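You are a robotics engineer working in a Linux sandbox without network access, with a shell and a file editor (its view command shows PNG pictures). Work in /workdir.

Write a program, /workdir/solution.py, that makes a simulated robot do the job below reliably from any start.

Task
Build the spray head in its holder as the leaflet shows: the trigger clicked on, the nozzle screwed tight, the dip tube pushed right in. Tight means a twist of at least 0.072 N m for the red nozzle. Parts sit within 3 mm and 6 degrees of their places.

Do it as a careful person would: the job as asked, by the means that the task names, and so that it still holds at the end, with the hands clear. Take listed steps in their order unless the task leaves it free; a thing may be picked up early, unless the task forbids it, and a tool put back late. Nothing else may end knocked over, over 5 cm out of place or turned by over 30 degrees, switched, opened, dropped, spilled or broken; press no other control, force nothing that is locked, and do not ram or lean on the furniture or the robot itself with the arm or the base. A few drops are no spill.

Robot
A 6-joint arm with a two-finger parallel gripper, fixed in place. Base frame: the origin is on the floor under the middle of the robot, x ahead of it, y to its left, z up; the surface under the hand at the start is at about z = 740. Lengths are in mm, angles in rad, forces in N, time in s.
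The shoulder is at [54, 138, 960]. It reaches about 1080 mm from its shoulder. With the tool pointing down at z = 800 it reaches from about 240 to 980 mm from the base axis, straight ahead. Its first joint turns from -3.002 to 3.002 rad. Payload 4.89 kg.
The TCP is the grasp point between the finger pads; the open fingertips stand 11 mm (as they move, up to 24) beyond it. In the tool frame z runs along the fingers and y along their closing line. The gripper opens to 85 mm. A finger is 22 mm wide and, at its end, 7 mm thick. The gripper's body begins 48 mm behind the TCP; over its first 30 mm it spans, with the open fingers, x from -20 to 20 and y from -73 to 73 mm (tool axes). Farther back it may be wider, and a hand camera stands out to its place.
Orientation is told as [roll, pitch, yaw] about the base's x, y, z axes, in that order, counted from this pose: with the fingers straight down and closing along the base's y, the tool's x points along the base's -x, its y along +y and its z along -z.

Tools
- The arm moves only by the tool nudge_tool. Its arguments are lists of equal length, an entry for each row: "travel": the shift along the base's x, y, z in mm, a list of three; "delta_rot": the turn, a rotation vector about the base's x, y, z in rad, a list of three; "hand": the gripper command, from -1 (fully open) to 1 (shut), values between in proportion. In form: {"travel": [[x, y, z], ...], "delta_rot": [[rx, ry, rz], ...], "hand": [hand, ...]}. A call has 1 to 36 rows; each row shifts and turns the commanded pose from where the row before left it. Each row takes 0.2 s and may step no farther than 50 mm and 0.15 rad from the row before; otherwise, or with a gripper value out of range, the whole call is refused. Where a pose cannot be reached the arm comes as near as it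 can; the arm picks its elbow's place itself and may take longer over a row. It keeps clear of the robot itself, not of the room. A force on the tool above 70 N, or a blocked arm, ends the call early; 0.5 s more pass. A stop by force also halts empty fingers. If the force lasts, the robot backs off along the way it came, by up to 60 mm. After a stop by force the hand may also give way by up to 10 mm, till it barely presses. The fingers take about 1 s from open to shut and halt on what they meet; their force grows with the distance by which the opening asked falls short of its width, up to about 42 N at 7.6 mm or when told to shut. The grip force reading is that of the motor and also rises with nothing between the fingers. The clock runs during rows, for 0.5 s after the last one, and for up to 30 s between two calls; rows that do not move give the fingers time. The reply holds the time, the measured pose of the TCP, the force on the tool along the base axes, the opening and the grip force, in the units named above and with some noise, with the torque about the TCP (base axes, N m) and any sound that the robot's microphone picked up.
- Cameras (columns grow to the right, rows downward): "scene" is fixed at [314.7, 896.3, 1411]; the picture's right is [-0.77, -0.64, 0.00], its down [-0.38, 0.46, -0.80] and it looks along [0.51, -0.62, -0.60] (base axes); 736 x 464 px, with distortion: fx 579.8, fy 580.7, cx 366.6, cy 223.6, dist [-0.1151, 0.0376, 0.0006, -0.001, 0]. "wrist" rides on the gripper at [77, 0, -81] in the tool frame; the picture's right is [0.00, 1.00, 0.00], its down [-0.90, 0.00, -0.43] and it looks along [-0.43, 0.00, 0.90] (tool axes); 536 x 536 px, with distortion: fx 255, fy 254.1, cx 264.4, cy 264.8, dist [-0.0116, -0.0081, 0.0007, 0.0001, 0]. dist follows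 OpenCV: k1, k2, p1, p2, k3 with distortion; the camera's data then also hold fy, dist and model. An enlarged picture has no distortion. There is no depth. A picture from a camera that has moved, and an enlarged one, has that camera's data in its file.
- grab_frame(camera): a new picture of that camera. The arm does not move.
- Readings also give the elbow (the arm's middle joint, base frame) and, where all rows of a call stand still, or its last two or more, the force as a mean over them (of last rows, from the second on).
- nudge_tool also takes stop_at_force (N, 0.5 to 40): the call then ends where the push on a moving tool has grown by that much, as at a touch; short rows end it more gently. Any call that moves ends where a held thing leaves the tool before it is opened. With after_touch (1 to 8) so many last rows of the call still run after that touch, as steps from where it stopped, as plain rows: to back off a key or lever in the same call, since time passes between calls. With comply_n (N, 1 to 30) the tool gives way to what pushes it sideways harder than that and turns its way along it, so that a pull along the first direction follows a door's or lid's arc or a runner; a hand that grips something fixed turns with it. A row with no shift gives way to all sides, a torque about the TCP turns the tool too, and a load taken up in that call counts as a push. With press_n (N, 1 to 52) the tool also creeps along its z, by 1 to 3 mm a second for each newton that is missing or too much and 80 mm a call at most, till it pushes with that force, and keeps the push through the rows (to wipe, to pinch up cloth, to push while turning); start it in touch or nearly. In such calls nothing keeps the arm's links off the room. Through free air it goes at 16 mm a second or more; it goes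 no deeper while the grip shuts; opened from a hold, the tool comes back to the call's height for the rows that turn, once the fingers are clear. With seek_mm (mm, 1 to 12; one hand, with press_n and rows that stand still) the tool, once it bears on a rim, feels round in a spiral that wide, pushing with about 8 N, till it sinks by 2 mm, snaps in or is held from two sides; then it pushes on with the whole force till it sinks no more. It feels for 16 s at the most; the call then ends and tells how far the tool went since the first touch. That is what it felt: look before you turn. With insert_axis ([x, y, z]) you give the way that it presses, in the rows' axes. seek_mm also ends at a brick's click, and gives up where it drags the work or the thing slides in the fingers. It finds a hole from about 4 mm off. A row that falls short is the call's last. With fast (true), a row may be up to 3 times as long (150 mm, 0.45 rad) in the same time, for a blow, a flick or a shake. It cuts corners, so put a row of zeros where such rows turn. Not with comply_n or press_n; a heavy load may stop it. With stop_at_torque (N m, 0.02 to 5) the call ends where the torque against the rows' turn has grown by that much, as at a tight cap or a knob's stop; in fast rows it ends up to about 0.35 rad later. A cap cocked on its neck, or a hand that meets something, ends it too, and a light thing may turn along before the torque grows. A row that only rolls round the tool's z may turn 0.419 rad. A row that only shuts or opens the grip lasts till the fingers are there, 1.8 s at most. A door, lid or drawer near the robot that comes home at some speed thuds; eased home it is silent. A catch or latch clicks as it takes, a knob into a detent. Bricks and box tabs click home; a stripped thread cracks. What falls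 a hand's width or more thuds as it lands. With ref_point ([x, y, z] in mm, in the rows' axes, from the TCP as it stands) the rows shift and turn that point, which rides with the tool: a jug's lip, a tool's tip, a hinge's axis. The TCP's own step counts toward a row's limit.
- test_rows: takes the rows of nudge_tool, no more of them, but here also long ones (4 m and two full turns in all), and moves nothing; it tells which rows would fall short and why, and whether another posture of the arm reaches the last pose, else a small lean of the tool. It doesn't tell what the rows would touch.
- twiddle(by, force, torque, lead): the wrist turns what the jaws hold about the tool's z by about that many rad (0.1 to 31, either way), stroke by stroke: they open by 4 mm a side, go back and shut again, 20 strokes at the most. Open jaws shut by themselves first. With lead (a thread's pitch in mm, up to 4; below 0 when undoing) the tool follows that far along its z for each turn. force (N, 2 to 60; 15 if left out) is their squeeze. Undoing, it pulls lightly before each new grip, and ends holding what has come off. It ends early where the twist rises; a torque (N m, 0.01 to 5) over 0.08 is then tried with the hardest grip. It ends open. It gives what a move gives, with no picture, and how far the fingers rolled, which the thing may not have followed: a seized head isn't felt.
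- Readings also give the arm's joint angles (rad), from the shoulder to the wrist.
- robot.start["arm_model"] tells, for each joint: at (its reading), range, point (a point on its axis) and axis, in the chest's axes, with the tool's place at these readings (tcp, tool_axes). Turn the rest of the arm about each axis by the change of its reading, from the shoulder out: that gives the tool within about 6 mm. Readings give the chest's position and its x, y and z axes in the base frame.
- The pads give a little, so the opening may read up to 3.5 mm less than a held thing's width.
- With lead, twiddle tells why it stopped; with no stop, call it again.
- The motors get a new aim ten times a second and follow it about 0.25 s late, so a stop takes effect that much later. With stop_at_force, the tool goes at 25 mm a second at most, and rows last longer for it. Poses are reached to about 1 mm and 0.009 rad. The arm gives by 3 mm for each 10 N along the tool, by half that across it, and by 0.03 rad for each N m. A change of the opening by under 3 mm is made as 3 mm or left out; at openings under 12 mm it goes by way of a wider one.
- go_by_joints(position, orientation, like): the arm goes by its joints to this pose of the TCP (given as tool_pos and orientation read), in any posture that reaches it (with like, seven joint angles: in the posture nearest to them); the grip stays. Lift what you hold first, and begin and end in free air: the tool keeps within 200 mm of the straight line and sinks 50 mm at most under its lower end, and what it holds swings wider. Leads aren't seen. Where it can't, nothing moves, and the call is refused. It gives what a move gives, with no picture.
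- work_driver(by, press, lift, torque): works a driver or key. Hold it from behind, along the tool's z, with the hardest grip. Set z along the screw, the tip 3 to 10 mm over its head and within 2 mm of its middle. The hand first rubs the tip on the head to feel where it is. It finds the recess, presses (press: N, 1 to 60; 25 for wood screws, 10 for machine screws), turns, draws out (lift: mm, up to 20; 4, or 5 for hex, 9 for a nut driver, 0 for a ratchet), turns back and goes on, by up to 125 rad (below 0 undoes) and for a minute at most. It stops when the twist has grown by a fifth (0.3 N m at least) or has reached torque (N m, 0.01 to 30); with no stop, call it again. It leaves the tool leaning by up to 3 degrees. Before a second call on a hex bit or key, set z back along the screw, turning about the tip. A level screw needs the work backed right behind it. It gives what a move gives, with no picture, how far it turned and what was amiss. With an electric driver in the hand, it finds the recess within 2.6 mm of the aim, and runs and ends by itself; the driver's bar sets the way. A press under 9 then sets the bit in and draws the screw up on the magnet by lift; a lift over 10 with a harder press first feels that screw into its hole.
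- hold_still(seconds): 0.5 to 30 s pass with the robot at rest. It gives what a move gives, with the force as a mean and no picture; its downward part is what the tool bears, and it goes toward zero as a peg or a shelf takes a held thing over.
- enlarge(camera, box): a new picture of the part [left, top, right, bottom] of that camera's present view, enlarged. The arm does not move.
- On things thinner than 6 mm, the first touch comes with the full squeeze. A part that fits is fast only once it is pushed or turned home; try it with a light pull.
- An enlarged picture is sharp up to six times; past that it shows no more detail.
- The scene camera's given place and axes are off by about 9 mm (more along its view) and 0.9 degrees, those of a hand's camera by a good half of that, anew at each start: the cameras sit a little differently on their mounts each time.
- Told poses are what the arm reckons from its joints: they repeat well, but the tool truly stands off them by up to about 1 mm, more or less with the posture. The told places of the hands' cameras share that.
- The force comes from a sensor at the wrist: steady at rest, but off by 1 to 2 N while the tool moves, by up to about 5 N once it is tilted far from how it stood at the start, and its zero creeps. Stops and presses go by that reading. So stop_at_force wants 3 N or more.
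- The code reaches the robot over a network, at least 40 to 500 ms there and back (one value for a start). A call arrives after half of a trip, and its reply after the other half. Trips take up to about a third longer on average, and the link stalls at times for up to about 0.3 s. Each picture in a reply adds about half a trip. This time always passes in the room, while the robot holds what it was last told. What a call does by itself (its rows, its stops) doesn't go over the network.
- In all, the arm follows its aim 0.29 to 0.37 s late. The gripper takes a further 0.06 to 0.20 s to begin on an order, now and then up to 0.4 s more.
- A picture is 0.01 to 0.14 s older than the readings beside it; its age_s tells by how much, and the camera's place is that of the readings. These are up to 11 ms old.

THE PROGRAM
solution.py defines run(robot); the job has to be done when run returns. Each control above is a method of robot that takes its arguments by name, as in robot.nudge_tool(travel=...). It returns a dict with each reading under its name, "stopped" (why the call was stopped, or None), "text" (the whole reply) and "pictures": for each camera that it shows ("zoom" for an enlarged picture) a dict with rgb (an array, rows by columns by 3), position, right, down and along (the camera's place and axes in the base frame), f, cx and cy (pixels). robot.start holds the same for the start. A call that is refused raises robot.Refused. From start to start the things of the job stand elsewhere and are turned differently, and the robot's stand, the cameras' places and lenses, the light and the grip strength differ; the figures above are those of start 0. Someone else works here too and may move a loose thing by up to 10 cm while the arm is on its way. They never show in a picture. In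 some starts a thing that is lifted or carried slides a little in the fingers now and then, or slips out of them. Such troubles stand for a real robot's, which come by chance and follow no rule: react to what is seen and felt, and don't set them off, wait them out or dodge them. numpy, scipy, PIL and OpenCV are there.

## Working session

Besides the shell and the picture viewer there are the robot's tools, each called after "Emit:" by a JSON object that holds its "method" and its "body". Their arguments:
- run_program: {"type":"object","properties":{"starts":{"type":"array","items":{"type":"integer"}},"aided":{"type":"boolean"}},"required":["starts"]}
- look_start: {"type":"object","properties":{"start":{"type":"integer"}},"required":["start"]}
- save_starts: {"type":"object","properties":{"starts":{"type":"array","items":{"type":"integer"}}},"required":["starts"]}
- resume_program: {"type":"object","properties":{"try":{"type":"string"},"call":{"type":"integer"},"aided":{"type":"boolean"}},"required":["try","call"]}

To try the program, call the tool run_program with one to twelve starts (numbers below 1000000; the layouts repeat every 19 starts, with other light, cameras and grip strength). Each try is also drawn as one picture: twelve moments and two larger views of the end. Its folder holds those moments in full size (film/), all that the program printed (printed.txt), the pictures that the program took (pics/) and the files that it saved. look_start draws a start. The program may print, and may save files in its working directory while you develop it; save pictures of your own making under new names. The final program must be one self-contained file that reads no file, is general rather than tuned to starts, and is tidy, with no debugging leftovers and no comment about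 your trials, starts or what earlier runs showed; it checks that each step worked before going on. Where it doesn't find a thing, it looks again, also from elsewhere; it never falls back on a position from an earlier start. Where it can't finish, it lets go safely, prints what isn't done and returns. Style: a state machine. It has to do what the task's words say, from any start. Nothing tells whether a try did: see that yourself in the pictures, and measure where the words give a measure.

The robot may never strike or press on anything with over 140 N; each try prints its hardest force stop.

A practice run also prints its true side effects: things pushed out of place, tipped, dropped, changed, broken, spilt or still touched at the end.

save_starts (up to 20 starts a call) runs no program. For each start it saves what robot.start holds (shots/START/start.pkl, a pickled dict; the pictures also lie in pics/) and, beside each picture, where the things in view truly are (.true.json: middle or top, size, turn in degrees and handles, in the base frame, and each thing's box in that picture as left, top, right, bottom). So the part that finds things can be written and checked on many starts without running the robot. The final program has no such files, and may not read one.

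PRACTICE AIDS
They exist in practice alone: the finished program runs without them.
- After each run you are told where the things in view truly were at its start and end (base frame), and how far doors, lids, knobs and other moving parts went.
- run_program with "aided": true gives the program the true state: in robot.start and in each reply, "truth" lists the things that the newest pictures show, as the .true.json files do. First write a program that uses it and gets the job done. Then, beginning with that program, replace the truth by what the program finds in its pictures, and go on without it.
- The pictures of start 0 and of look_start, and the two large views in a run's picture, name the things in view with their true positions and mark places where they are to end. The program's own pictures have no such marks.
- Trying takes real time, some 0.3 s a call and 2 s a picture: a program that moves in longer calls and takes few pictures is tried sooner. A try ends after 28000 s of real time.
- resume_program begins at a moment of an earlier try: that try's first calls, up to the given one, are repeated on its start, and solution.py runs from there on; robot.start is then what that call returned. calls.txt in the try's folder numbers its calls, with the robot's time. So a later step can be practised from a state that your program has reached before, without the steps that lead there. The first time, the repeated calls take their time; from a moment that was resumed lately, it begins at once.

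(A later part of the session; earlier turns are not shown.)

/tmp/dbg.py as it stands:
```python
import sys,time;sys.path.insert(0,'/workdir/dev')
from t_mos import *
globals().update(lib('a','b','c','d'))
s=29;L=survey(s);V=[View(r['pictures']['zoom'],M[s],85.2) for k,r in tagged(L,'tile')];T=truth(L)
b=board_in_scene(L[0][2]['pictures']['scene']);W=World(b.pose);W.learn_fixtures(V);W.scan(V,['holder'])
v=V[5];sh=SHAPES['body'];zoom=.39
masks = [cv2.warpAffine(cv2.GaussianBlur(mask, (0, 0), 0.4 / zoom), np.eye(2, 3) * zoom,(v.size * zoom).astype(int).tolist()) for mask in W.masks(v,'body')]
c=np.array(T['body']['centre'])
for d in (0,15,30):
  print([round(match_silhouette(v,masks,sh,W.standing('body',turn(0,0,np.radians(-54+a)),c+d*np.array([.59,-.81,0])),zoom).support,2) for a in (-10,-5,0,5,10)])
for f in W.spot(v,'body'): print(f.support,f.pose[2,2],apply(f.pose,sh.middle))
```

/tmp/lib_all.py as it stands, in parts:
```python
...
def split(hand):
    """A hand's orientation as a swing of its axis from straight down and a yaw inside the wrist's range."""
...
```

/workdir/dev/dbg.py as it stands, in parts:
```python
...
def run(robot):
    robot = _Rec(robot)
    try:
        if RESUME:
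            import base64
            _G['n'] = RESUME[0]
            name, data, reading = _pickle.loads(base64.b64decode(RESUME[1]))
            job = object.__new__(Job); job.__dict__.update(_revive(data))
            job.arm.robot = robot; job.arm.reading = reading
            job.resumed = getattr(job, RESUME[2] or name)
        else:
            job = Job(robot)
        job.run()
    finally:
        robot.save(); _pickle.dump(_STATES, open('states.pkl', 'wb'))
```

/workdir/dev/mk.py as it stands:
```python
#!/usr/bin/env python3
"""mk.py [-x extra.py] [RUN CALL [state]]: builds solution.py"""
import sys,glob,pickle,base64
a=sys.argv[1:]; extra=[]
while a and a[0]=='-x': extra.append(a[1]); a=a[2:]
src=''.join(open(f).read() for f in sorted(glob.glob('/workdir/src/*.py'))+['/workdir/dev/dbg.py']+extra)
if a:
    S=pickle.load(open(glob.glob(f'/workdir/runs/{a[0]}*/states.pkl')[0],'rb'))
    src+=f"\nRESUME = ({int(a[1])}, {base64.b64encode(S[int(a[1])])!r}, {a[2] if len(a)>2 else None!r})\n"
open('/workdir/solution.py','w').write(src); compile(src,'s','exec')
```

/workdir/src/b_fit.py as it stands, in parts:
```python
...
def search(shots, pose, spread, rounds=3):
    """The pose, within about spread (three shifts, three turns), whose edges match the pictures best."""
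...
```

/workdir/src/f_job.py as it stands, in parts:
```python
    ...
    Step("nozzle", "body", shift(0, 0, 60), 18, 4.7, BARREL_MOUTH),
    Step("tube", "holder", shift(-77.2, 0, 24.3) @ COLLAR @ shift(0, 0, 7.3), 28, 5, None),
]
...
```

Emit:
{"method": "resume_program", "body": {"try": "016_start21", "call": 243, "aided": true}}

```text
start 21: the program crashed; ended at 447 s after 1 calls; force stops 0; side effects: none; picture: runs/020_start21/film.png
truly, at the start (base frame, mm): spray head holder middle [735.0, 361.0, 772.0], turned 93.0 degrees; pump body middle [815.0, 511.0, 785.0], turned 16.0 degrees; steel spring middle [666.0, 44.0, 756.0], turned 173.0 degrees; blue piston middle [844.0, 228.0, 761.0], turned -86.0 degrees; orange swirl pin middle [696.0, 94.0, 759.0], turned 144.0 degrees; white dip tube middle [585.0, 76.0, 752.0], turned 120.0 degrees; green trigger middle [689.0, 532.0, 757.0], turned -165.0 degrees; red nozzle middle [789.0, 52.0, 760.0], turned 165.0 degrees
truly, at the end (base frame, mm): spray head holder middle [735.0, 361.0, 772.0], turned 94.0 degrees; pump body middle [738.0, 309.0, 809.0], turned 95.0 degrees; blue piston middle [738.0, 308.0, 819.0], turned -9.0 degrees; white dip tube middle [584.0, 75.0, 752.0], turned 120.0 degrees; green trigger middle [738.0, 316.0, 834.0], turned 94.0 degrees; red nozzle middle [740.0, 284.0, 844.0], turned 155.0 degrees; blue work board middle [720.0, 320.0, 755.0], turned -90.0 degrees
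[243] STATE find tube t=445
Traceback (most recent call last):
  File "solution.py", line 1555, in run
    job.run()
    ~~~~~~~^^
  File "solution.py", line 1059, in run
    state = state()
  File "solution.py", line 1288, in find
    self.study(name)
    ~~~~~~~~~~^^^^^^
  File "solution.py", line 1126, in study
    wides = [self.look_at(world.middle(name), shape.radius + 100, 250)]
             ~~~~~~~~~~~~^^^^^^^^^^^^^^^^^^^^^^^^^^^^^^^^^^^^^^^^^^^^^
  File "solution.py", line 1109, in look_at
    self.travel(Space(self.world).viewpoint(point, height, back, left, self.boxes()))
    ~~~~~~~~~~~^^^^^^^^^^^^^^^^^^^^^^^^^^^^^^^^^^^^^^^^^^^^^^^^^^^^^^^^^^^^^^^^^^^^^^
  File "solution.py", line 1106, in travel
    self.arm.move(*Space(self.world).route(self.arm.aim, goal, self.boxes()) or [goal])
    ~~~~~~~~~~~~~^^^^^^^^^^^^^^^^^^^^^^^^^^^^^^^^^^^^^^^^^^^^^^^^^^^^^^^^^^^^^^^^^^^^^^
  File "solution.py", line 790, in move
    stopped = self.follow(poses[1:])
  File "solution.py", line 777, in follow
    self.clicks += any(sound in str(self.reading.get("heard")) for sound in ("snap", "click"))
    ^^^^^^^^^^^
AttributeError: 'Arm' object has no attribute 'clicks'
```

```bash
cd /workdir; cut -c1-190 runs/020_start21/printed.txt
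```

```text
[243] STATE find tube t=445
Traceback (most recent call last):
  File "solution.py", line 1555, in run
    job.run()
    ~~~~~~~^^
  File "solution.py", line 1059, in run
    state = state()
  File "solution.py", line 1288, in find
    self.study(name)
    ~~~~~~~~~~^^^^^^
  File "solution.py", line 1126, in study
    wides = [self.look_at(world.middle(name), shape.radius + 100, 250)]
             ~~~~~~~~~~~~^^^^^^^^^^^^^^^^^^^^^^^^^^^^^^^^^^^^^^^^^^^^^
  File "solution.py", line 1109, in look_at
    self.travel(Space(self.world).viewpoint(point, height, back, left, self.boxes()))
    ~~~~~~~~~~~^^^^^^^^^^^^^^^^^^^^^^^^^^^^^^^^^^^^^^^^^^^^^^^^^^^^^^^^^^^^^^^^^^^^^^
  File "solution.py", line 1106, in travel
    self.arm.move(*Space(self.world).route(self.arm.aim, goal, self.boxes()) or [goal])
    ~~~~~~~~~~~~~^^^^^^^^^^^^^^^^^^^^^^^^^^^^^^^^^^^^^^^^^^^^^^^^^^^^^^^^^^^^^^^^^^^^^^
  File "solution.py", line 790, in move
    stopped = self.follow(poses[1:])
  File "solution.py", line 777, in follow
    self.clicks += any(sound in str(self.reading.get("heard")) for sound in ("snap", "click"))
    ^^^^^^^^^^^
AttributeError: 'Arm' object has no attribute 'clicks'
```

```bash
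cd /workdir; sed -i 's/            job.arm.robot = robot; job.arm.reading = reading/            job.arm.robot = robot; job.arm.reading = reading; job.arm.__dict__.setdefault("clicks", 0)/' dev/dbg.py; python3 dev/mk.py 016_start21 243
```

```text
(no output)
```

Emit:
{"method": "resume_program", "body": {"try": "016_start21", "call": 243, "aided": true}}

```text
start 21: the program ran to its end; ended at 531 s after 44 calls; force stops 0; side effects: none; picture: runs/021_start21/film.png
truly, at the start (base frame, mm): spray head holder middle [735.0, 361.0, 772.0], turned 93.0 degrees; pump body middle [815.0, 511.0, 785.0], turned 16.0 degrees; steel spring middle [666.0, 44.0, 756.0], turned 173.0 degrees; blue piston middle [844.0, 228.0, 761.0], turned -86.0 degrees; orange swirl pin middle [696.0, 94.0, 759.0], turned 144.0 degrees; white dip tube middle [585.0, 76.0, 752.0], turned 120.0 degrees; green trigger middle [689.0, 532.0, 757.0], turned -165.0 degrees; red nozzle middle [789.0, 52.0, 760.0], turned 165.0 degrees
truly, at the end (base frame, mm): spray head holder middle [735.0, 361.0, 772.0], turned 94.0 degrees; pump body middle [738.0, 308.0, 809.0], turned 94.0 degrees; blue piston middle [739.0, 307.0, 819.0], turned -11.0 degrees; white dip tube middle [732.0, 409.0, 789.0], turned 93.0 degrees; green trigger middle [739.0, 316.0, 834.0], turned 92.0 degrees; red nozzle middle [740.0, 283.0, 844.0], turned 154.0 degrees; blue work board middle [720.0, 320.0, 755.0], turned -90.0 degrees; leaflet middle [1031.0, 340.0, 873.0], turned -95.0 degrees
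[243] STATE find tube t=445
[250] study tube [] ['0.90/-0.08/0.6', '0.60/-0.06/-14.6', '0.90/-0.08/0.8', '0.62/-0.09/-16.5', '0.59/-0.07/-15.4', '0.91/-0.08/0.8', '0.68/0.01/-3.8']
[250]   levelled [622.68   8.76 758.68] x->3.5 z[-0.504  0.86  -0.076] middle [584.4   74.16 752.87] TRUE [584.0, 75.0, 752.0] yaw 120.0 tilt 74
[250] STATE plan tube t=452
[250] plan True 1 6.313 15 [597.19  52.3  775.64] x->120.3 z[ 0.039 -0.066 -0.997] 6.071 [-20.77  -0.    49.  ] x->139.8 z[1. 0. 0.]
[250] STATE pick tube t=452
[253] confirm tube False 0.93 [-0.81  0.83  0.  ] -0.0
[253] line up [-0.8   0.83  0.  ] [-0. -0. -0.]
[257] gripped 5.9 37.6 [-0.6 -0.2 -0.9] [-0.01, -0.07, 0.01]
[258] STATE carry tube t=475
[263] in hand tube 0.71 [-0.5   0.02  0.  ] [-0.01  0.   -0.  ]
[263] in hand tube 0.69 [ 0.43 -0.06  1.13] [-0.   -0.02 -0.  ]
[263] confirm holder False 0.97 [ 0.12 -1.05 -0.  ] 0.004
[263] line up [ 0.   -0.56 -0.  ] [-0.    0.01  0.  ]
[265] STATE insert tube t=493
[267] insert 0 0 False out 2.639 [-1.2  0.4 -0.5]
[267] STATE push_tube tube t=501
[268] press [ 0.3 -1.   0. ] -0.325 [-0.8  0.1 -0.6] [-0.01, 0.0, 0.0] 5.9
[269] press [ 0.3 -1.   0. ] -0.306 [-1.1  0.1 -0.9] [-0.04, -0.05, 0.0] 5.9
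[270] press [ 0.4 -1.5  0.1] 2.264 [-0.7  2.7 -0.4] [-0.05, -0.04, 0.03] 5.9
[271] press [ 0.6 -1.8  0. ] 3.973 [-0.9  4.4  0.3] [0.0, 0.03, 0.01] 5.9
[272] press [ 0.7 -1.9 -0.1] 5.202 [-1.4  5.6  1.2] [0.09, 0.01, 0.01] 5.9
[273] press [ 0.9 -2.1  1. ] 7.684 [-1.2  8.1  0.4] [0.12, -0.03, -0.05] 5.9
[274] STATE release tube t=510
[277] STATE inspect tube t=516
[283] base 0.835 [ 0.41 -0.06 -0.  ] -0.002
[283] AFTER tube 0.919 0.814 [ 0.16 -0.22] [0.98] 0.002 True TRUE [732.0, 409.0, 789.0] yaw 93.0 tilt 74 TRUE [738.0, 308.0, 809.0] yaw 94.0 tilt 0
[283] STATE finish  t=524
[287] FINAL body 0.768 0.674 TRUE [738.0, 308.0, 809.0] yaw 94.0 tilt 0
[287] FINAL trigger 0.912 0.63 TRUE [739.0, 316.0, 834.0] yaw 92.0 tilt 0
[287] FINAL nozzle 0.856 0.766 TRUE [740.0, 283.0, 844.0] yaw 154.0 tilt 0
[287] FINAL TRUE [735.0, 361.0, 772.0] yaw 94.0 tilt 0 TRUE [732.0, 409.0, 789.0] yaw 93.0 tilt 74
done: the spray head is built
```

```bash
cd /workdir; cut -c1-190 runs/021_start21/printed.txt
```

```text
[243] STATE find tube t=445
[250] study tube [] ['0.90/-0.08/0.6', '0.60/-0.06/-14.6', '0.90/-0.08/0.8', '0.62/-0.09/-16.5', '0.59/-0.07/-15.4', '0.91/-0.08/0.8', '0.68/0.01/-3.8']
[250]   levelled [622.68   8.76 758.68] x->3.5 z[-0.504  0.86  -0.076] middle [584.4   74.16 752.87] TRUE [584.0, 75.0, 752.0] yaw 120.0 tilt 74
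[250] STATE plan tube t=452
[250] plan True 1 6.313 15 [597.19  52.3  775.64] x->120.3 z[ 0.039 -0.066 -0.997] 6.071 [-20.77  -0.    49.  ] x->139.8 z[1. 0. 0.]
[250] STATE pick tube t=452
[253] confirm tube False 0.93 [-0.81  0.83  0.  ] -0.0
[253] line up [-0.8   0.83  0.  ] [-0. -0. -0.]
[257] gripped 5.9 37.6 [-0.6 -0.2 -0.9] [-0.01, -0.07, 0.01]
[258] STATE carry tube t=475
[263] in hand tube 0.71 [-0.5   0.02  0.  ] [-0.01  0.   -0.  ]
[263] in hand tube 0.69 [ 0.43 -0.06  1.13] [-0.   -0.02 -0.  ]
[263] confirm holder False 0.97 [ 0.12 -1.05 -0.  ] 0.004
[263] line up [ 0.   -0.56 -0.  ] [-0.    0.01  0.  ]
[265] STATE insert tube t=493
[267] insert 0 0 False out 2.639 [-1.2  0.4 -0.5]
[267] STATE push_tube tube t=501
[268] press [ 0.3 -1.   0. ] -0.325 [-0.8  0.1 -0.6] [-0.01, 0.0, 0.0] 5.9
[269] press [ 0.3 -1.   0. ] -0.306 [-1.1  0.1 -0.9] [-0.04, -0.05, 0.0] 5.9
[270] press [ 0.4 -1.5  0.1] 2.264 [-0.7  2.7 -0.4] [-0.05, -0.04, 0.03] 5.9
[271] press [ 0.6 -1.8  0. ] 3.973 [-0.9  4.4  0.3] [0.0, 0.03, 0.01] 5.9
[272] press [ 0.7 -1.9 -0.1] 5.202 [-1.4  5.6  1.2] [0.09, 0.01, 0.01] 5.9
[273] press [ 0.9 -2.1  1. ] 7.684 [-1.2  8.1  0.4] [0.12, -0.03, -0.05] 5.9
[274] STATE release tube t=510
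[277] STATE inspect tube t=516
[283] base 0.835 [ 0.41 -0.06 -0.  ] -0.002
[283] AFTER tube 0.919 0.814 [ 0.16 -0.22] [0.98] 0.002 True TRUE [732.0, 409.0, 789.0] yaw 93.0 tilt 74 TRUE [738.0, 308.0, 809.0] yaw 94.0 tilt 0
[283] STATE finish  t=524
[287] FINAL body 0.768 0.674 TRUE [738.0, 308.0, 809.0] yaw 94.0 tilt 0
[287] FINAL trigger 0.912 0.63 TRUE [739.0, 316.0, 834.0] yaw 92.0 tilt 0
[287] FINAL nozzle 0.856 0.766 TRUE [740.0, 283.0, 844.0] yaw 154.0 tilt 0
[287] FINAL TRUE [735.0, 361.0, 772.0] yaw 94.0 tilt 0 TRUE [732.0, 409.0, 789.0] yaw 93.0 tilt 74
done: the spray head is built
```

```bash
cd /workdir; sed -i 's/shift(0, 0, 7.3), 28, 5, None)/shift(0, 0, 8), 27, 5, None)/' src/f_job.py; cat > dev/rep.py <<'E'
#!/usr/bin/env python3
import sys,glob,re,pickle,os,numpy as np
for d in sorted(sum([glob.glob(f'/workdir/runs/{a}*') for a in sys.argv[1:]],[]),key=lambda d:(d.split('/')[-1][:3],int(d.split('start')[-1]))):
    txt=open(d+'/printed.txt').read(); s=int(d.split('start')[-1])
    lines=txt.strip().splitlines()
    st=re.findall(r'\[(\d+)\] STATE (\w+) (\w*) t=(\d+)',txt)
    print('==',os.path.basename(d),'layout',s%19,'calls',st[-1][0] if st else '','t',st[-1][3] if st else '','| put_downs',[x[2] for x in st if x[1]=='put_down'],'|',[l for l in lines if l.startswith(('done','not done'))] or lines[-1][:100])
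    last=''
    for l in lines:
        m=re.match(r'\[(\d+)\]',l)
        if m: last=m[1]
        if l.startswith('setback'): print('    ',last,l[:150])
        if re.search('thud|crack',l) : print('    ',l[:150])
    try:
        L=pickle.load(open(d+'/log.pkl','rb')); T={}
        for x in L:
            for t in x[2].get('truth') or []: T[t['name'].split()[-1]]=t
        h=T['holder']; a=np.radians(h['yaw']); R=np.array([[np.cos(a),np.sin(a),0],[-np.sin(a),np.cos(a),0],[0,0,1]])
        want=dict(body=(-52.2,0,37),spring=(-53.2,0,28),piston=(-53.2,0,47),trigger=(-44.5,0,62),pin=(-77.2,0,69),nozzle=(-77.2,0,72),tube=(48.3,0,17))
        print('     off:',' '.join(f"{k}{(R@(np.array(T[k]['centre'])-h['centre'])-v).round().astype(int)}".replace('  ',' ') for k,v in want.items() if k in T))
    except Exception as e: pass
E
chmod +x dev/rep.py; dev/rep.py 021; python3 dev/mk.py
```

```text
== 021_start21 layout 2 calls 283 t 524 | put_downs [] | ['done: the spray head is built']
     off: body[-1 1 0] piston[-1 0 0] trigger[-1 -1 0] nozzle[-1 0 0] tube[0 0 0]
```

Emit:
{"method": "run_program", "body": {"starts": [38,39,40,41,42,43,44,45,46,47,48,49], "aided": true}}

```text
start 38: the program did not end by itself; ended at 21 s after 17 calls; force stops 0; side effects: none; picture: runs/022_start38/film.png
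truly, at the start (base frame, mm): spray head holder middle [768.0, 337.0, 772.0], turned 44.0 degrees; pump body middle [829.0, 519.0, 785.0], turned -112.0 degrees; steel spring middle [850.0, 79.0, 756.0], turned 36.0 degrees; blue piston middle [605.0, 269.0, 761.0], turned -31.0 degrees; orange swirl pin middle [779.0, 202.0, 759.0], turned 38.0 degrees; white dip tube middle [679.0, 194.0, 757.0], turned -170.0 degrees; green trigger middle [705.0, 527.0, 757.0], turned 171.0 degrees; red nozzle middle [810.0, 110.0, 760.0], turned -90.0 degrees
truly, at the end (base frame, mm): spray head holder middle [768.0, 337.0, 772.0], turned 44.0 degrees; pump body middle [829.0, 519.0, 785.0], turned -112.0 degrees; steel spring middle [850.0, 79.0, 756.0], turned 36.0 degrees; blue piston middle [605.0, 269.0, 761.0], turned -31.0 degrees; orange swirl pin middle [779.0, 202.0, 759.0], turned 38.0 degrees; white dip tube middle [679.0, 194.0, 757.0], turned -170.0 degrees; green trigger middle [705.0, 527.0, 757.0], turned 171.0 degrees; red nozzle middle [810.0, 110.0, 760.0], turned -90.0 degrees; blue work board middle [720.0, 370.0, 755.0], turned -90.0 degrees; leaflet middle [997.0, 462.0, 873.0], turned -93.0 degrees
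[0] STATE calibrate body t=0
[5] calibration 0.915
[5] STATE survey body t=6

start 39: the program ran to its end; ended at 1145 s after 623 calls; force stops 0; side effects: none; picture: runs/022_start39/film.png
truly, at the start (base frame, mm): spray head holder middle [586.0, 299.0, 772.0], turned 125.0 degrees; pump body middle [741.0, 481.0, 785.0], turned 73.0 degrees; steel spring middle [636.0, -9.0, 756.0], turned 131.0 degrees; blue piston middle [742.0, 185.0, 761.0], turned -160.0 degrees; orange swirl pin middle [672.0, 77.0, 759.0], turned -151.0 degrees; white dip tube middle [539.0, 62.0, 762.0], turned 46.0 degrees; green trigger middle [572.0, 468.0, 757.0], turned -12.0 degrees; red nozzle middle [743.0, 1.0, 760.0], turned -143.0 degrees; blue work board middle [620.0, 270.0, 755.0], turned -90.0 degrees
truly, at the end (base frame, mm): spray head holder middle [587.0, 299.0, 772.0], turned 125.0 degrees; pump body middle [651.0, 270.0, 786.0], turned 155.0 degrees; white dip tube middle [563.0, 334.0, 786.0], turned 126.0 degrees; green trigger middle [651.0, 295.0, 777.0], turned 155.0 degrees
[] ['0.35/0.02/-19.3', '0.37/0.02/-6.7']
setback: what looked like the tube is something else
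[544] STATE recover tube t=994
[546] STATE find tube t=1001
[546] STATE survey tube t=1001
[558] survey {'board': array([621., 270., 759.]), 'leaflet': array([909., 234., 873.]), 'holder': array([587., 300., 771.]), 'body': array([616., 257., 810.]), 'spring': array([618., 257., 800.]), 'piston': array([617., 257., 819.]), 'trigger': array([612., 263., 835.]), 'pin': array([632., 237., 841.]), 'nozzle': array([631., 237., 845.])}
setback: the tube is not to be seen
[558] STATE recover tube t=1017
[560] STATE find tube t=1028
[560] STATE survey tube t=1028
[572] survey {'board': array([621., 270., 759.]), 'leaflet': array([910., 234., 873.]), 'holder': array([587., 300., 771.]), 'body': array([616., 257., 810.]), 'spring': array([618., 257., 800.]), 'piston': array([617., 257., 819.]), 'trigger': array([612., 263., 835.]), 'pin': array([632., 237., 841.]), 'nozzle': array([631., 237., 845.]), 'tube': array([377., 102., 745.])}
[572] STATE find tube t=1042
[579] study tube [] ['0.30/0.06/-2.5']
setback: what looked like the tube is something else
[579] STATE recover tube t=1058
[581] STATE find tube t=1063
[581] STATE survey tube t=1063
[593] survey {'board': array([621., 270., 759.]), 'leaflet': array([908., 235., 873.]), 'holder': array([587., 300., 771.]), 'body': array([616., 257., 810.]), 'spring': array([618., 257., 800.]), 'piston': array([617., 257., 819.]), 'trigger': array([612., 263., 835.]), 'pin': array([632., 237., 841.]), 'nozzle': array([631., 237., 845.]), 'tube': array([382.,  15., 744.])}
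[593] STATE find tube t=1079
[600] study tube [] ['0.34/0.24/-29.9', '0.29/-0.16/-9.8', '0.33/0.14/-15.3']
setback: what looked like the tube is something else
[600] STATE recover tube t=1096
[602] STATE find tube t=1104
[602] STATE survey tube t=1104
[614] survey {'board': array([621., 270., 759.]), 'leaflet': array([909., 234., 872.]), 'holder': array([587., 300., 771.]), 'body': array([616., 257., 810.]), 'spring': array([618., 257., 800.]), 'piston': array([617., 257., 819.]), 'trigger': array([612., 263., 835.]), 'pin': array([632., 237., 841.]), 'nozzle': array([631., 237., 845.]), 'tube': array([371.,  23., 745.])}
[614] STATE find tube t=1119
[621] study tube [] ['0.38/0.01/-12.2', '0.32/0.20/-28.8', '0.32/0.07/-9.1', '0.26/-0.08/-10.1', '0.28/-0.02/-1.9']
setback: what looked like the tube is something else
[621] STATE give_up tube t=1136
not done: tube

start 40: the program did not end by itself; ended at 27 s after 17 calls; force stops 0; side effects: none; picture: runs/022_start40/film.png
truly, at the start (base frame, mm): spray head holder middle [735.0, 361.0, 772.0], turned 93.0 degrees; pump body middle [815.0, 511.0, 785.0], turned 16.0 degrees; steel spring middle [666.0, 44.0, 756.0], turned 173.0 degrees; blue piston middle [844.0, 228.0, 761.0], turned -86.0 degrees; orange swirl pin middle [696.0, 94.0, 759.0], turned 144.0 degrees; white dip tube middle [585.0, 76.0, 752.0], turned 120.0 degrees; green trigger middle [689.0, 532.0, 757.0], turned -165.0 degrees; red nozzle middle [789.0, 52.0, 760.0], turned 165.0 degrees; blue work board middle [720.0, 320.0, 755.0], turned -90.0 degrees
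truly, at the end (base frame, mm): spray head holder middle [735.0, 361.0, 772.0], turned 93.0 degrees; pump body middle [815.0, 511.0, 785.0], turned 16.0 degrees; steel spring middle [666.0, 44.0, 756.0], turned 173.0 degrees; blue piston middle [844.0, 228.0, 761.0], turned -86.0 degrees; orange swirl pin middle [696.0, 94.0, 759.0], turned 144.0 degrees; white dip tube middle [585.0, 76.0, 752.0], turned 120.0 degrees; green trigger middle [689.0, 532.0, 757.0], turned -165.0 degrees; red nozzle middle [789.0, 52.0, 760.0], turned 165.0 degrees; leaflet middle [1031.0, 340.0, 873.0], turned -95.0 degrees; blue work board middle [720.0, 320.0, 755.0], turned -90.0 degrees
[0] STATE calibrate body t=0
[5] calibration 0.931
[5] STATE survey body t=7

start 41: the program ran to its end; ended at 533 s after 284 calls; force stops 0; side effects: none; picture: runs/022_start41/film.png
truly, at the start (base frame, mm): spray head holder middle [590.0, 320.0, 772.0], turned -90.0 degrees; pump body middle [584.0, 638.0, 785.0], turned 101.0 degrees; steel spring middle [718.0, 302.0, 746.0], turned 132.0 degrees; blue piston middle [549.0, 135.0, 761.0], turned 53.0 degrees; orange swirl pin middle [702.0, 252.0, 759.0], turned -17.0 degrees; white dip tube middle [489.0, 179.0, 766.0], turned 82.0 degrees; green trigger middle [495.0, 513.0, 765.0], turned -90.0 degrees; red nozzle middle [725.0, 16.0, 750.0], turned -114.0 degrees; blue work board middle [570.0, 320.0, 755.0], turned -90.0 degrees; leaflet middle [851.0, 344.0, 873.0], turned -97.0 degrees
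truly, at the end (base frame, mm): spray head holder middle [590.0, 320.0, 772.0], turned -90.0 degrees; pump body middle [590.0, 372.0, 809.0], turned -89.0 degrees; steel spring middle [718.0, 302.0, 746.0], turned 132.0 degrees; blue piston middle [549.0, 135.0, 761.0], turned 53.0 degrees; orange swirl pin middle [702.0, 252.0, 759.0], turned -17.0 degrees; white dip tube middle [489.0, 179.0, 766.0], turned 82.0 degrees; green trigger middle [495.0, 513.0, 765.0], turned -90.0 degrees; red nozzle middle [725.0, 16.0, 750.0], turned -114.0 degrees; orange t-shirt middle [786.0, 773.0, 770.0], its own corners (two of the hem, then the upper outer ends) [[754.0, 762.0, 748.0], [780.0, 755.0, 741.0], [844.0, 687.0, 741.0], [759.0, 873.0, 742.0]], the middle of its top edge [830.0, 790.0, 742.0], 22% lying open; leaflet middle [851.0, 344.0, 873.0], turned -97.0 degrees; pink face cloth middle [788.0, 1005.0, 761.0], its own corners [[764.0, 918.0, 752.0], [832.0, 973.0, 743.0], [924.0, 997.0, 761.0], [701.0, 977.0, 748.0]], 31% lying open
, 761.]), 'pin': array([703., 252., 759.]), 'body': array([590., 372., 810.]), 'spring': array([363., 687., 746.])}
[211] STATE find spring t=394
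setback: the spring is not where it was
[213] STATE recover spring t=402
[215] STATE find spring t=406
[215] STATE survey spring t=406
[227] survey {'board': array([570., 320., 759.]), 'leaflet': array([855., 343., 872.]), 'holder': array([591., 320., 772.]), 'trigger': array([496., 513., 765.]), 'tube': array([489., 180., 763.]), 'nozzle': array([725.,  15., 750.]), 'piston': array([549., 135., 761.]), 'pin': array([703., 252., 759.]), 'body': array([590., 372., 810.]), 'spring': array([848., 674., 746.])}
[227] STATE find spring t=424
setback: the spring is not where it was
[229] STATE recover spring t=432
[231] STATE find spring t=435
[231] STATE survey spring t=435
[243] survey {'board': array([570., 320., 759.]), 'leaflet': array([852., 343., 873.]), 'holder': array([591., 320., 772.]), 'trigger': array([496., 513., 765.]), 'tube': array([489., 180., 763.]), 'nozzle': array([725.,  15., 750.]), 'piston': array([549., 135., 761.]), 'pin': array([703., 252., 759.]), 'body': array([590., 372., 810.]), 'spring': array([381., 234., 746.])}
[243] STATE find spring t=455
setback: the spring is not where it was
[245] STATE recover spring t=463
[247] STATE find spring t=467
[247] STATE survey spring t=467
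[259] survey {'board': array([571., 320., 759.]), 'leaflet': array([853., 343., 872.]), 'holder': array([591., 320., 772.]), 'trigger': array([496., 513., 765.]), 'tube': array([489., 180., 763.]), 'nozzle': array([725.,  15., 750.]), 'piston': array([549., 135., 761.]), 'pin': array([703., 252., 759.]), 'body': array([590., 372., 810.]), 'spring': array([364., 687., 746.])}
[259] STATE find spring t=484
[266] study spring [] ['0.19/0.99/-5.4']
setback: what looked like the spring is something else
[266] STATE recover spring t=499
[268] STATE find spring t=504
[268] STATE survey spring t=504
[280] survey {'board': array([571., 319., 759.]), 'leaflet': array([855., 343., 872.]), 'holder': array([591., 320., 772.]), 'trigger': array([496., 513., 765.]), 'tube': array([489., 180., 763.]), 'nozzle': array([725.,  15., 750.]), 'piston': array([549., 135., 761.]), 'pin': array([703., 252., 759.]), 'body': array([590., 372., 810.]), 'spring': array([847., 674., 746.])}
[280] STATE find spring t=521
setback: the spring is not where it was
[282] STATE give_up spring t=530
not done: spring, piston, trigger, pin, nozzle, tube

start 42: the program ran to its end; ended at 551 s after 355 calls; force stops 0; side effects: none; picture: runs/022_start42/film.png
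truly, at the start (base frame, mm): spray head holder middle [620.0, 342.0, 772.0], turned 89.0 degrees; pump body middle [713.0, 656.0, 785.0], turned 51.0 degrees; steel spring middle [587.0, 94.0, 756.0], turned -96.0 degrees; blue piston middle [754.0, 179.0, 761.0], turned 113.0 degrees; orange swirl pin middle [506.0, 288.0, 759.0], turned -90.0 degrees; white dip tube middle [517.0, 158.0, 752.0], turned 175.0 degrees; green trigger middle [593.0, 599.0, 757.0], turned 132.0 degrees; red nozzle middle [722.0, 124.0, 760.0], turned 89.0 degrees; blue work board middle [620.0, 370.0, 755.0], turned -90.0 degrees
truly, at the end (base frame, mm): spray head holder middle [620.0, 342.0, 772.0], turned 89.0 degrees; pump body middle [620.0, 291.0, 809.0], turned 89.0 degrees; blue piston middle [763.0, 177.0, 753.0], turned 98.0 degrees; orange swirl pin middle [506.0, 288.0, 759.0], turned -90.0 degrees; white dip tube middle [517.0, 158.0, 752.0], turned 175.0 degrees; green trigger middle [593.0, 599.0, 757.0], turned 133.0 degrees; red nozzle middle [722.0, 124.0, 760.0], turned 89.0 degrees; blue work board middle [620.0, 370.0, 755.0], turned -90.0 degrees; leaflet middle [925.0, 454.0, 873.0], turned -98.0 degrees
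 survey piston t=441
[290] survey {'board': array([622., 370., 759.]), 'leaflet': array([930., 453., 873.]), 'holder': array([622., 342., 770.]), 'trigger': array([596., 599., 757.]), 'tube': array([584., 152., 754.]), 'nozzle': array([724., 123., 760.]), 'pin': array([508., 289., 759.]), 'body': array([621., 290., 809.]), 'spring': array([621., 290., 799.]), 'piston': array([768., 176., 752.])}
[290] STATE find piston t=456
[297] study piston [] ['0.37/0.25/-7.1', '0.37/-0.17/-3.7', '0.25/1.00/-8.7', '0.34/-0.97/-6.9', '0.31/0.12/-7.6']
setback: what looked like the piston is something else
[297] STATE recover piston t=467
[299] STATE find piston t=471
[299] STATE survey piston t=471
[311] survey {'board': array([623., 370., 759.]), 'leaflet': array([929., 453., 873.]), 'holder': array([622., 342., 770.]), 'trigger': array([596., 599., 757.]), 'tube': array([584., 152., 754.]), 'nozzle': array([724., 123., 760.]), 'pin': array([508., 289., 759.]), 'body': array([621., 290., 809.]), 'spring': array([621., 290., 799.])}
setback: the piston is not to be seen
[311] STATE recover piston t=486
[313] STATE find piston t=492
[313] STATE survey piston t=492
[325] survey {'board': array([622., 370., 759.]), 'leaflet': array([929., 453., 873.]), 'holder': array([622., 342., 770.]), 'trigger': array([596., 599., 757.]), 'tube': array([584., 152., 754.]), 'nozzle': array([724., 123., 760.]), 'pin': array([508., 289., 759.]), 'body': array([621., 290., 809.]), 'spring': array([621., 290., 799.]), 'piston': array([770., 176., 748.])}
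[325] STATE find piston t=507
[332] study piston [] ['0.38/0.27/-6.4', '0.37/-0.17/-8.1', '0.34/0.98/-2.3', '0.36/-0.97/-6.9', '0.36/-0.14/-7.7']
setback: what looked like the piston is something else
[332] STATE recover piston t=516
[334] STATE find piston t=521
[334] STATE survey piston t=521
[346] survey {'board': array([622., 370., 759.]), 'leaflet': array([930., 452., 873.]), 'holder': array([622., 342., 770.]), 'trigger': array([596., 599., 757.]), 'tube': array([584., 152., 754.]), 'nozzle': array([724., 123., 760.]), 'pin': array([508., 289., 759.]), 'body': array([621., 290., 809.]), 'spring': array([621., 290., 799.]), 'piston': array([765., 175., 748.])}
[346] STATE find piston t=536
[353] study piston [] ['0.35/0.16/-8.4', '0.34/-0.15/-3.6', '0.26/1.00/-12.6', '0.31/-0.97/-7.0', '0.36/-0.06/-9.1']
setback: what looked like the piston is something else
[353] STATE give_up piston t=546
not done: piston, trigger, pin, nozzle, tube

start 43: the program ran to its end; ended at 794 s after 412 calls; force stops 0; side effects: none; picture: runs/022_start43/film.png
truly, at the start (base frame, mm): spray head holder middle [574.0, 315.0, 772.0], turned -61.0 degrees; pump body middle [607.0, 584.0, 785.0], turned -18.0 degrees; steel spring middle [457.0, 68.0, 756.0], turned -154.0 degrees; blue piston middle [481.0, 130.0, 761.0], turned -3.0 degrees; orange swirl pin middle [492.0, 96.0, 759.0], turned 115.0 degrees; white dip tube middle [466.0, 173.0, 752.0], turned -174.0 degrees; green trigger middle [523.0, 514.0, 757.0], turned 165.0 degrees; red nozzle middle [728.0, 58.0, 750.0], turned 89.0 degrees
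truly, at the end (base frame, mm): spray head holder middle [573.0, 315.0, 772.0], turned -61.0 degrees; pump body middle [548.0, 361.0, 809.0], turned -61.0 degrees; blue piston middle [547.0, 362.0, 819.0], turned -42.0 degrees; white dip tube middle [597.0, 273.0, 789.0], turned -61.0 degrees; green trigger middle [551.0, 354.0, 834.0], turned -61.0 degrees; red nozzle middle [535.0, 383.0, 844.0], turned 168.0 degrees; blue work board middle [565.0, 317.0, 755.0], turned -90.0 degrees; leaflet middle [866.0, 402.0, 873.0], turned -95.0 degrees
0.25 -0.11  0.  ] 0.0
[354] line up [-0.24 -0.14 -0.  ] [ 0. -0.  0.]
[358] gripped 6.0 30.5 [ 0.5 -0.2  0.3] [0.04, 0.08, 0.01]
[359] STATE put_down tube t=694
[362]   stopped: stopped in row 12: the force on the tool changed by as much as was asked; the commanded pose now lies on the row's line, as far along as the tool got
[364] put down [0.45 0.24 0.95]
[367] STATE find tube t=714
[374] study tube [] ['0.59/0.05/-11.6', '0.89/0.02/0.6', '0.88/0.02/0.6']
[374]   levelled [604.02 604.61 752.54] x->-164.0 z[-0.866 -0.5    0.024] middle [538.23 566.61 754.39] TRUE [538.0, 568.0, 754.0] yaw -150.0 tilt 2
[374] STATE plan tube t=721
[374] plan True 1 6.848 15 [562.04 580.36 774.49] x->-150.0 z[-0.021 -0.012 -1.   ] 6.098 [-20.77  -0.    49.  ] x->140.1 z[1. 0. 0.]
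[374] STATE pick tube t=721
[377] confirm tube False 0.96 [-0.82 -0.3   0.  ] -0.001
[377] line up [-0.83 -0.28  0.  ] [ 0. -0. -0.]
[381] gripped 6.0 30.5 [ 0.4 -0.3 -0.2] [0.05, 0.07, 0.03]
[382] STATE carry tube t=737
[387] in hand tube 0.73 [-0.61  0.08  0.  ] [-0. -0. -0.]
[387] in hand tube 0.73 [0.18 0.07 1.15] [ 0.01 -0.02 -0.  ]
[387] confirm holder False 0.85 [-0.17  0.05 -0.  ] -0.005
[387] line up [-0.11 -0.61  0.  ] [ 0.   -0.   -0.01]
[389] STATE insert tube t=756
[391] insert 0 0 False out 2.351 [ 1.4 -0.4  0.1]
[391] STATE push_tube tube t=764
[392] press [-0.4  0.6 -0.2] -0.505 [ 0.9 -0.1  0.3] [0.06, 0.05, 0.03] 6.0
[393] press [-0.9  1.5  0.1] -0.758 [1.1 0.3 0.1] [0.03, 0.07, 0.04] 6.0
[394] press [-1.1  2.2 -0.1] -0.087 [ 1.4 -0.3 -0.3] [0.01, 0.1, 0.05] 6.0
[395] press [-1.3  2.3 -0.1] 2.205 [ 2.7 -2.2 -0.8] [0.03, 0.07, 0.08] 6.0
[396] press [-1.   2.6  0.1] 3.388 [ 1.9 -4.  -0.2] [0.03, 0.08, 0.04] 6.0
[397] press [-0.8  2.7  0.6] 5.35 [ 2.7 -5.8  0.5] [-0.04, 0.02, 0.03] 6.0
[398] press [-0.8  2.9  0.3] 7.894 [ 3.8 -8.1  0.9] [-0.02, -0.03, 0.02] 6.0
[399] STATE release tube t=773
[402] STATE inspect tube t=779
[408] base 0.881 [-0.11 -0.04  0.  ] 0.004
[408] AFTER tube 0.915 0.782 [-0.36 -0.41] [-0.03] 0.002 True TRUE [597.0, 273.0, 789.0] yaw -61.0 tilt 0 TRUE [548.0, 361.0, 809.0] yaw -61.0 tilt 0
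[408] STATE finish  t=787
[412] FINAL body 0.799 0.649 TRUE [548.0, 361.0, 809.0] yaw -61.0 tilt 0
[412] FINAL trigger 0.779 0.576 TRUE [551.0, 354.0, 834.0] yaw -61.0 tilt 0
[412] FINAL nozzle 0.919 0.729 TRUE [535.0, 383.0, 844.0] yaw 168.0 tilt 0
[412] FINAL TRUE [573.0, 315.0, 772.0] yaw -61.0 tilt 0 TRUE [597.0, 273.0, 789.0] yaw -61.0 tilt 0
done: the spray head is built

start 44: the program ran to its end; ended at 616 s after 341 calls; force stops 0; side effects: none; picture: runs/022_start44/film.png
truly, at the start (base frame, mm): spray head holder middle [634.0, 350.0, 772.0], turned 36.0 degrees; pump body middle [639.0, 610.0, 785.0], turned 179.0 degrees; steel spring middle [610.0, 44.0, 756.0], turned 6.0 degrees; blue piston middle [741.0, 159.0, 761.0], turned -18.0 degrees; orange swirl pin middle [602.0, 115.0, 759.0], turned -53.0 degrees; white dip tube middle [541.0, 182.0, 754.0], turned -172.0 degrees; green trigger middle [529.0, 554.0, 757.0], turned 81.0 degrees; red nozzle middle [672.0, 70.0, 760.0], turned 20.0 degrees; blue work board middle [613.0, 321.0, 755.0], turned -90.0 degrees
truly, at the end (base frame, mm): spray head holder middle [634.0, 350.0, 772.0], turned 36.0 degrees; pump body middle [592.0, 319.0, 809.0], turned 36.0 degrees; blue piston middle [591.0, 319.0, 819.0], turned 4.0 degrees; white dip tube middle [674.0, 378.0, 789.0], turned 36.0 degrees; green trigger middle [598.0, 323.0, 834.0], turned 36.0 degrees; red nozzle middle [571.0, 304.0, 844.0], turned 21.0 degrees; blue work board middle [613.0, 321.0, 755.0], turned -90.0 degrees; leaflet middle [891.0, 269.0, 873.0], turned -84.0 degrees
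19
[288]   stopped: stopped in row 11: the force on the tool changed by as much as was asked; the commanded pose now lies on the row's line, as far along as the tool got
[290] put down [0.17 0.31 0.8 ]
[293] STATE find tube t=534
[300] study tube [] ['0.72/-0.04/-3.3', '0.89/0.02/1.1', '0.90/0.02/1.1']
[300]   levelled [722.21 225.56 753.48] x->121.4 z[-1.    -0.     0.021] middle [646.22 225.56 755.06] TRUE [645.0, 226.0, 754.0] yaw -180.0 tilt 2
[300] STATE plan tube t=540
[300] plan True 1 6.865 15 [673.65 225.56 775.26] x->-180.0 z[-0.021 -0.    -1.   ] 5.562 [-20.77  -0.    49.  ] x->144.9 z[1. 0. 0.]
[300] STATE pick tube t=540
[303] confirm tube False 0.96 [-1.29 -0.21  0.  ] -0.001
[303] line up [-1.29 -0.18  0.  ] [-0. -0. -0.]
[305] confirm tube False 0.98 [-0.04 -0.09  0.  ] 0.0
[305] line up [-0.04 -0.09  0.  ] [-0. -0.  0.]
[309] gripped 6.1 36.4 [-0.2 -0.6 -0.2] [0.08, -0.05, 0.01]
[310] STATE carry tube t=559
[315] in hand tube 0.8 [-0.72  0.06 -0.  ] [-0.  0. -0.]
[315] in hand tube 0.58 [0.   0.12 1.19] [ 0.01 -0.02  0.  ]
[315] confirm holder False 0.87 [-0.22 -0.63 -0.  ] 0.007
[315] line up [0.13 0.12 0.  ] [0.   0.   0.01]
[317] STATE insert tube t=578
[319] insert 0 0 False out 2.944 [-0.3  0.8 -0.5]
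[319] STATE push_tube tube t=586
[320] press [-1.4 -0.5  0.2] -0.235 [-0.3  0.4 -1.1] [-0.06, -0.05, 0.0] 6.1
[321] press [-1.4 -0.4  0.2] -0.309 [-0.1  0.  -1.2] [0.01, -0.02, 0.0] 6.1
[322] press [-1.8 -1.3  0.4] 0.257 [-0.2  1.1 -0.2] [-0.08, -0.01, -0.02] 6.1
[323] press [-2.4 -1.2  0.9] 2.485 [1.9 2.  0. ] [0.04, -0.03, -0.02] 6.1
[324] press [-2.4 -1.3  0.9] 2.646 [2.1 2.  0.3] [0.03, 0.0, -0.01] 6.1
[325] press [-2.7 -1.7  1.8] 5.404 [ 4.2  3.8 -0.2] [0.04, -0.06, -0.04] 5.6
[326] press [-2.7 -1.9  1.9] 5.609 [ 4.6  3.6 -0.3] [0.16, -0.07, -0.05] 6.1
[327] press [-3. -2.  2.] 9.565 [7.6 6.2 0.4] [0.1, -0.12, -0.05] 6.1
[328] STATE release tube t=595
[331] STATE inspect tube t=600
[337] base 0.824 [0.05 0.18 0.  ] -0.008
[337] AFTER tube 0.904 0.802 [-0.18 -0.48] [0.08] 0.006 True TRUE [674.0, 378.0, 789.0] yaw 36.0 tilt 0 TRUE [592.0, 319.0, 809.0] yaw 36.0 tilt 0
[337] STATE finish  t=610
[341] FINAL body 0.78 0.612 TRUE [592.0, 319.0, 809.0] yaw 36.0 tilt 0
[341] FINAL trigger 0.844 0.638 TRUE [598.0, 323.0, 834.0] yaw 36.0 tilt 0
[341] FINAL nozzle 0.937 0.768 TRUE [571.0, 304.0, 844.0] yaw 21.0 tilt 0
[341] FINAL TRUE [634.0, 350.0, 772.0] yaw 36.0 tilt 0 TRUE [674.0, 378.0, 789.0] yaw 36.0 tilt 0
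done: the spray head is built

start 45: the program ran to its end; ended at 1078 s after 487 calls; force stops 0; side effects: none; picture: runs/022_start45/film.png
truly, at the start (base frame, mm): spray head holder middle [790.0, 420.0, 772.0], turned -90.0 degrees; pump body middle [851.0, 687.0, 785.0], turned -99.0 degrees; steel spring middle [738.0, 162.0, 756.0], turned 31.0 degrees; blue piston middle [848.0, 198.0, 761.0], turned -54.0 degrees; orange swirl pin middle [861.0, 406.0, 759.0], turned 137.0 degrees; white dip tube middle [660.0, 188.0, 754.0], turned 106.0 degrees; green trigger middle [717.0, 644.0, 757.0], turned -55.0 degrees; red nozzle middle [841.0, 143.0, 760.0], turned 155.0 degrees
truly, at the end (base frame, mm): spray head holder middle [790.0, 420.0, 772.0], turned -90.0 degrees; pump body middle [791.0, 473.0, 809.0], turned -90.0 degrees; blue piston middle [791.0, 474.0, 819.0], turned 22.0 degrees; white dip tube middle [791.0, 372.0, 789.0], turned -90.0 degrees; green trigger middle [791.0, 465.0, 834.0], turned -90.0 degrees; red nozzle middle [791.0, 498.0, 844.0], turned 171.0 degrees; blue work board middle [770.0, 420.0, 755.0], turned -90.0 degrees; leaflet middle [1068.0, 469.0, 873.0], turned -102.0 degrees
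: 12.601, 'strokes': 7, 'width': 31.6}
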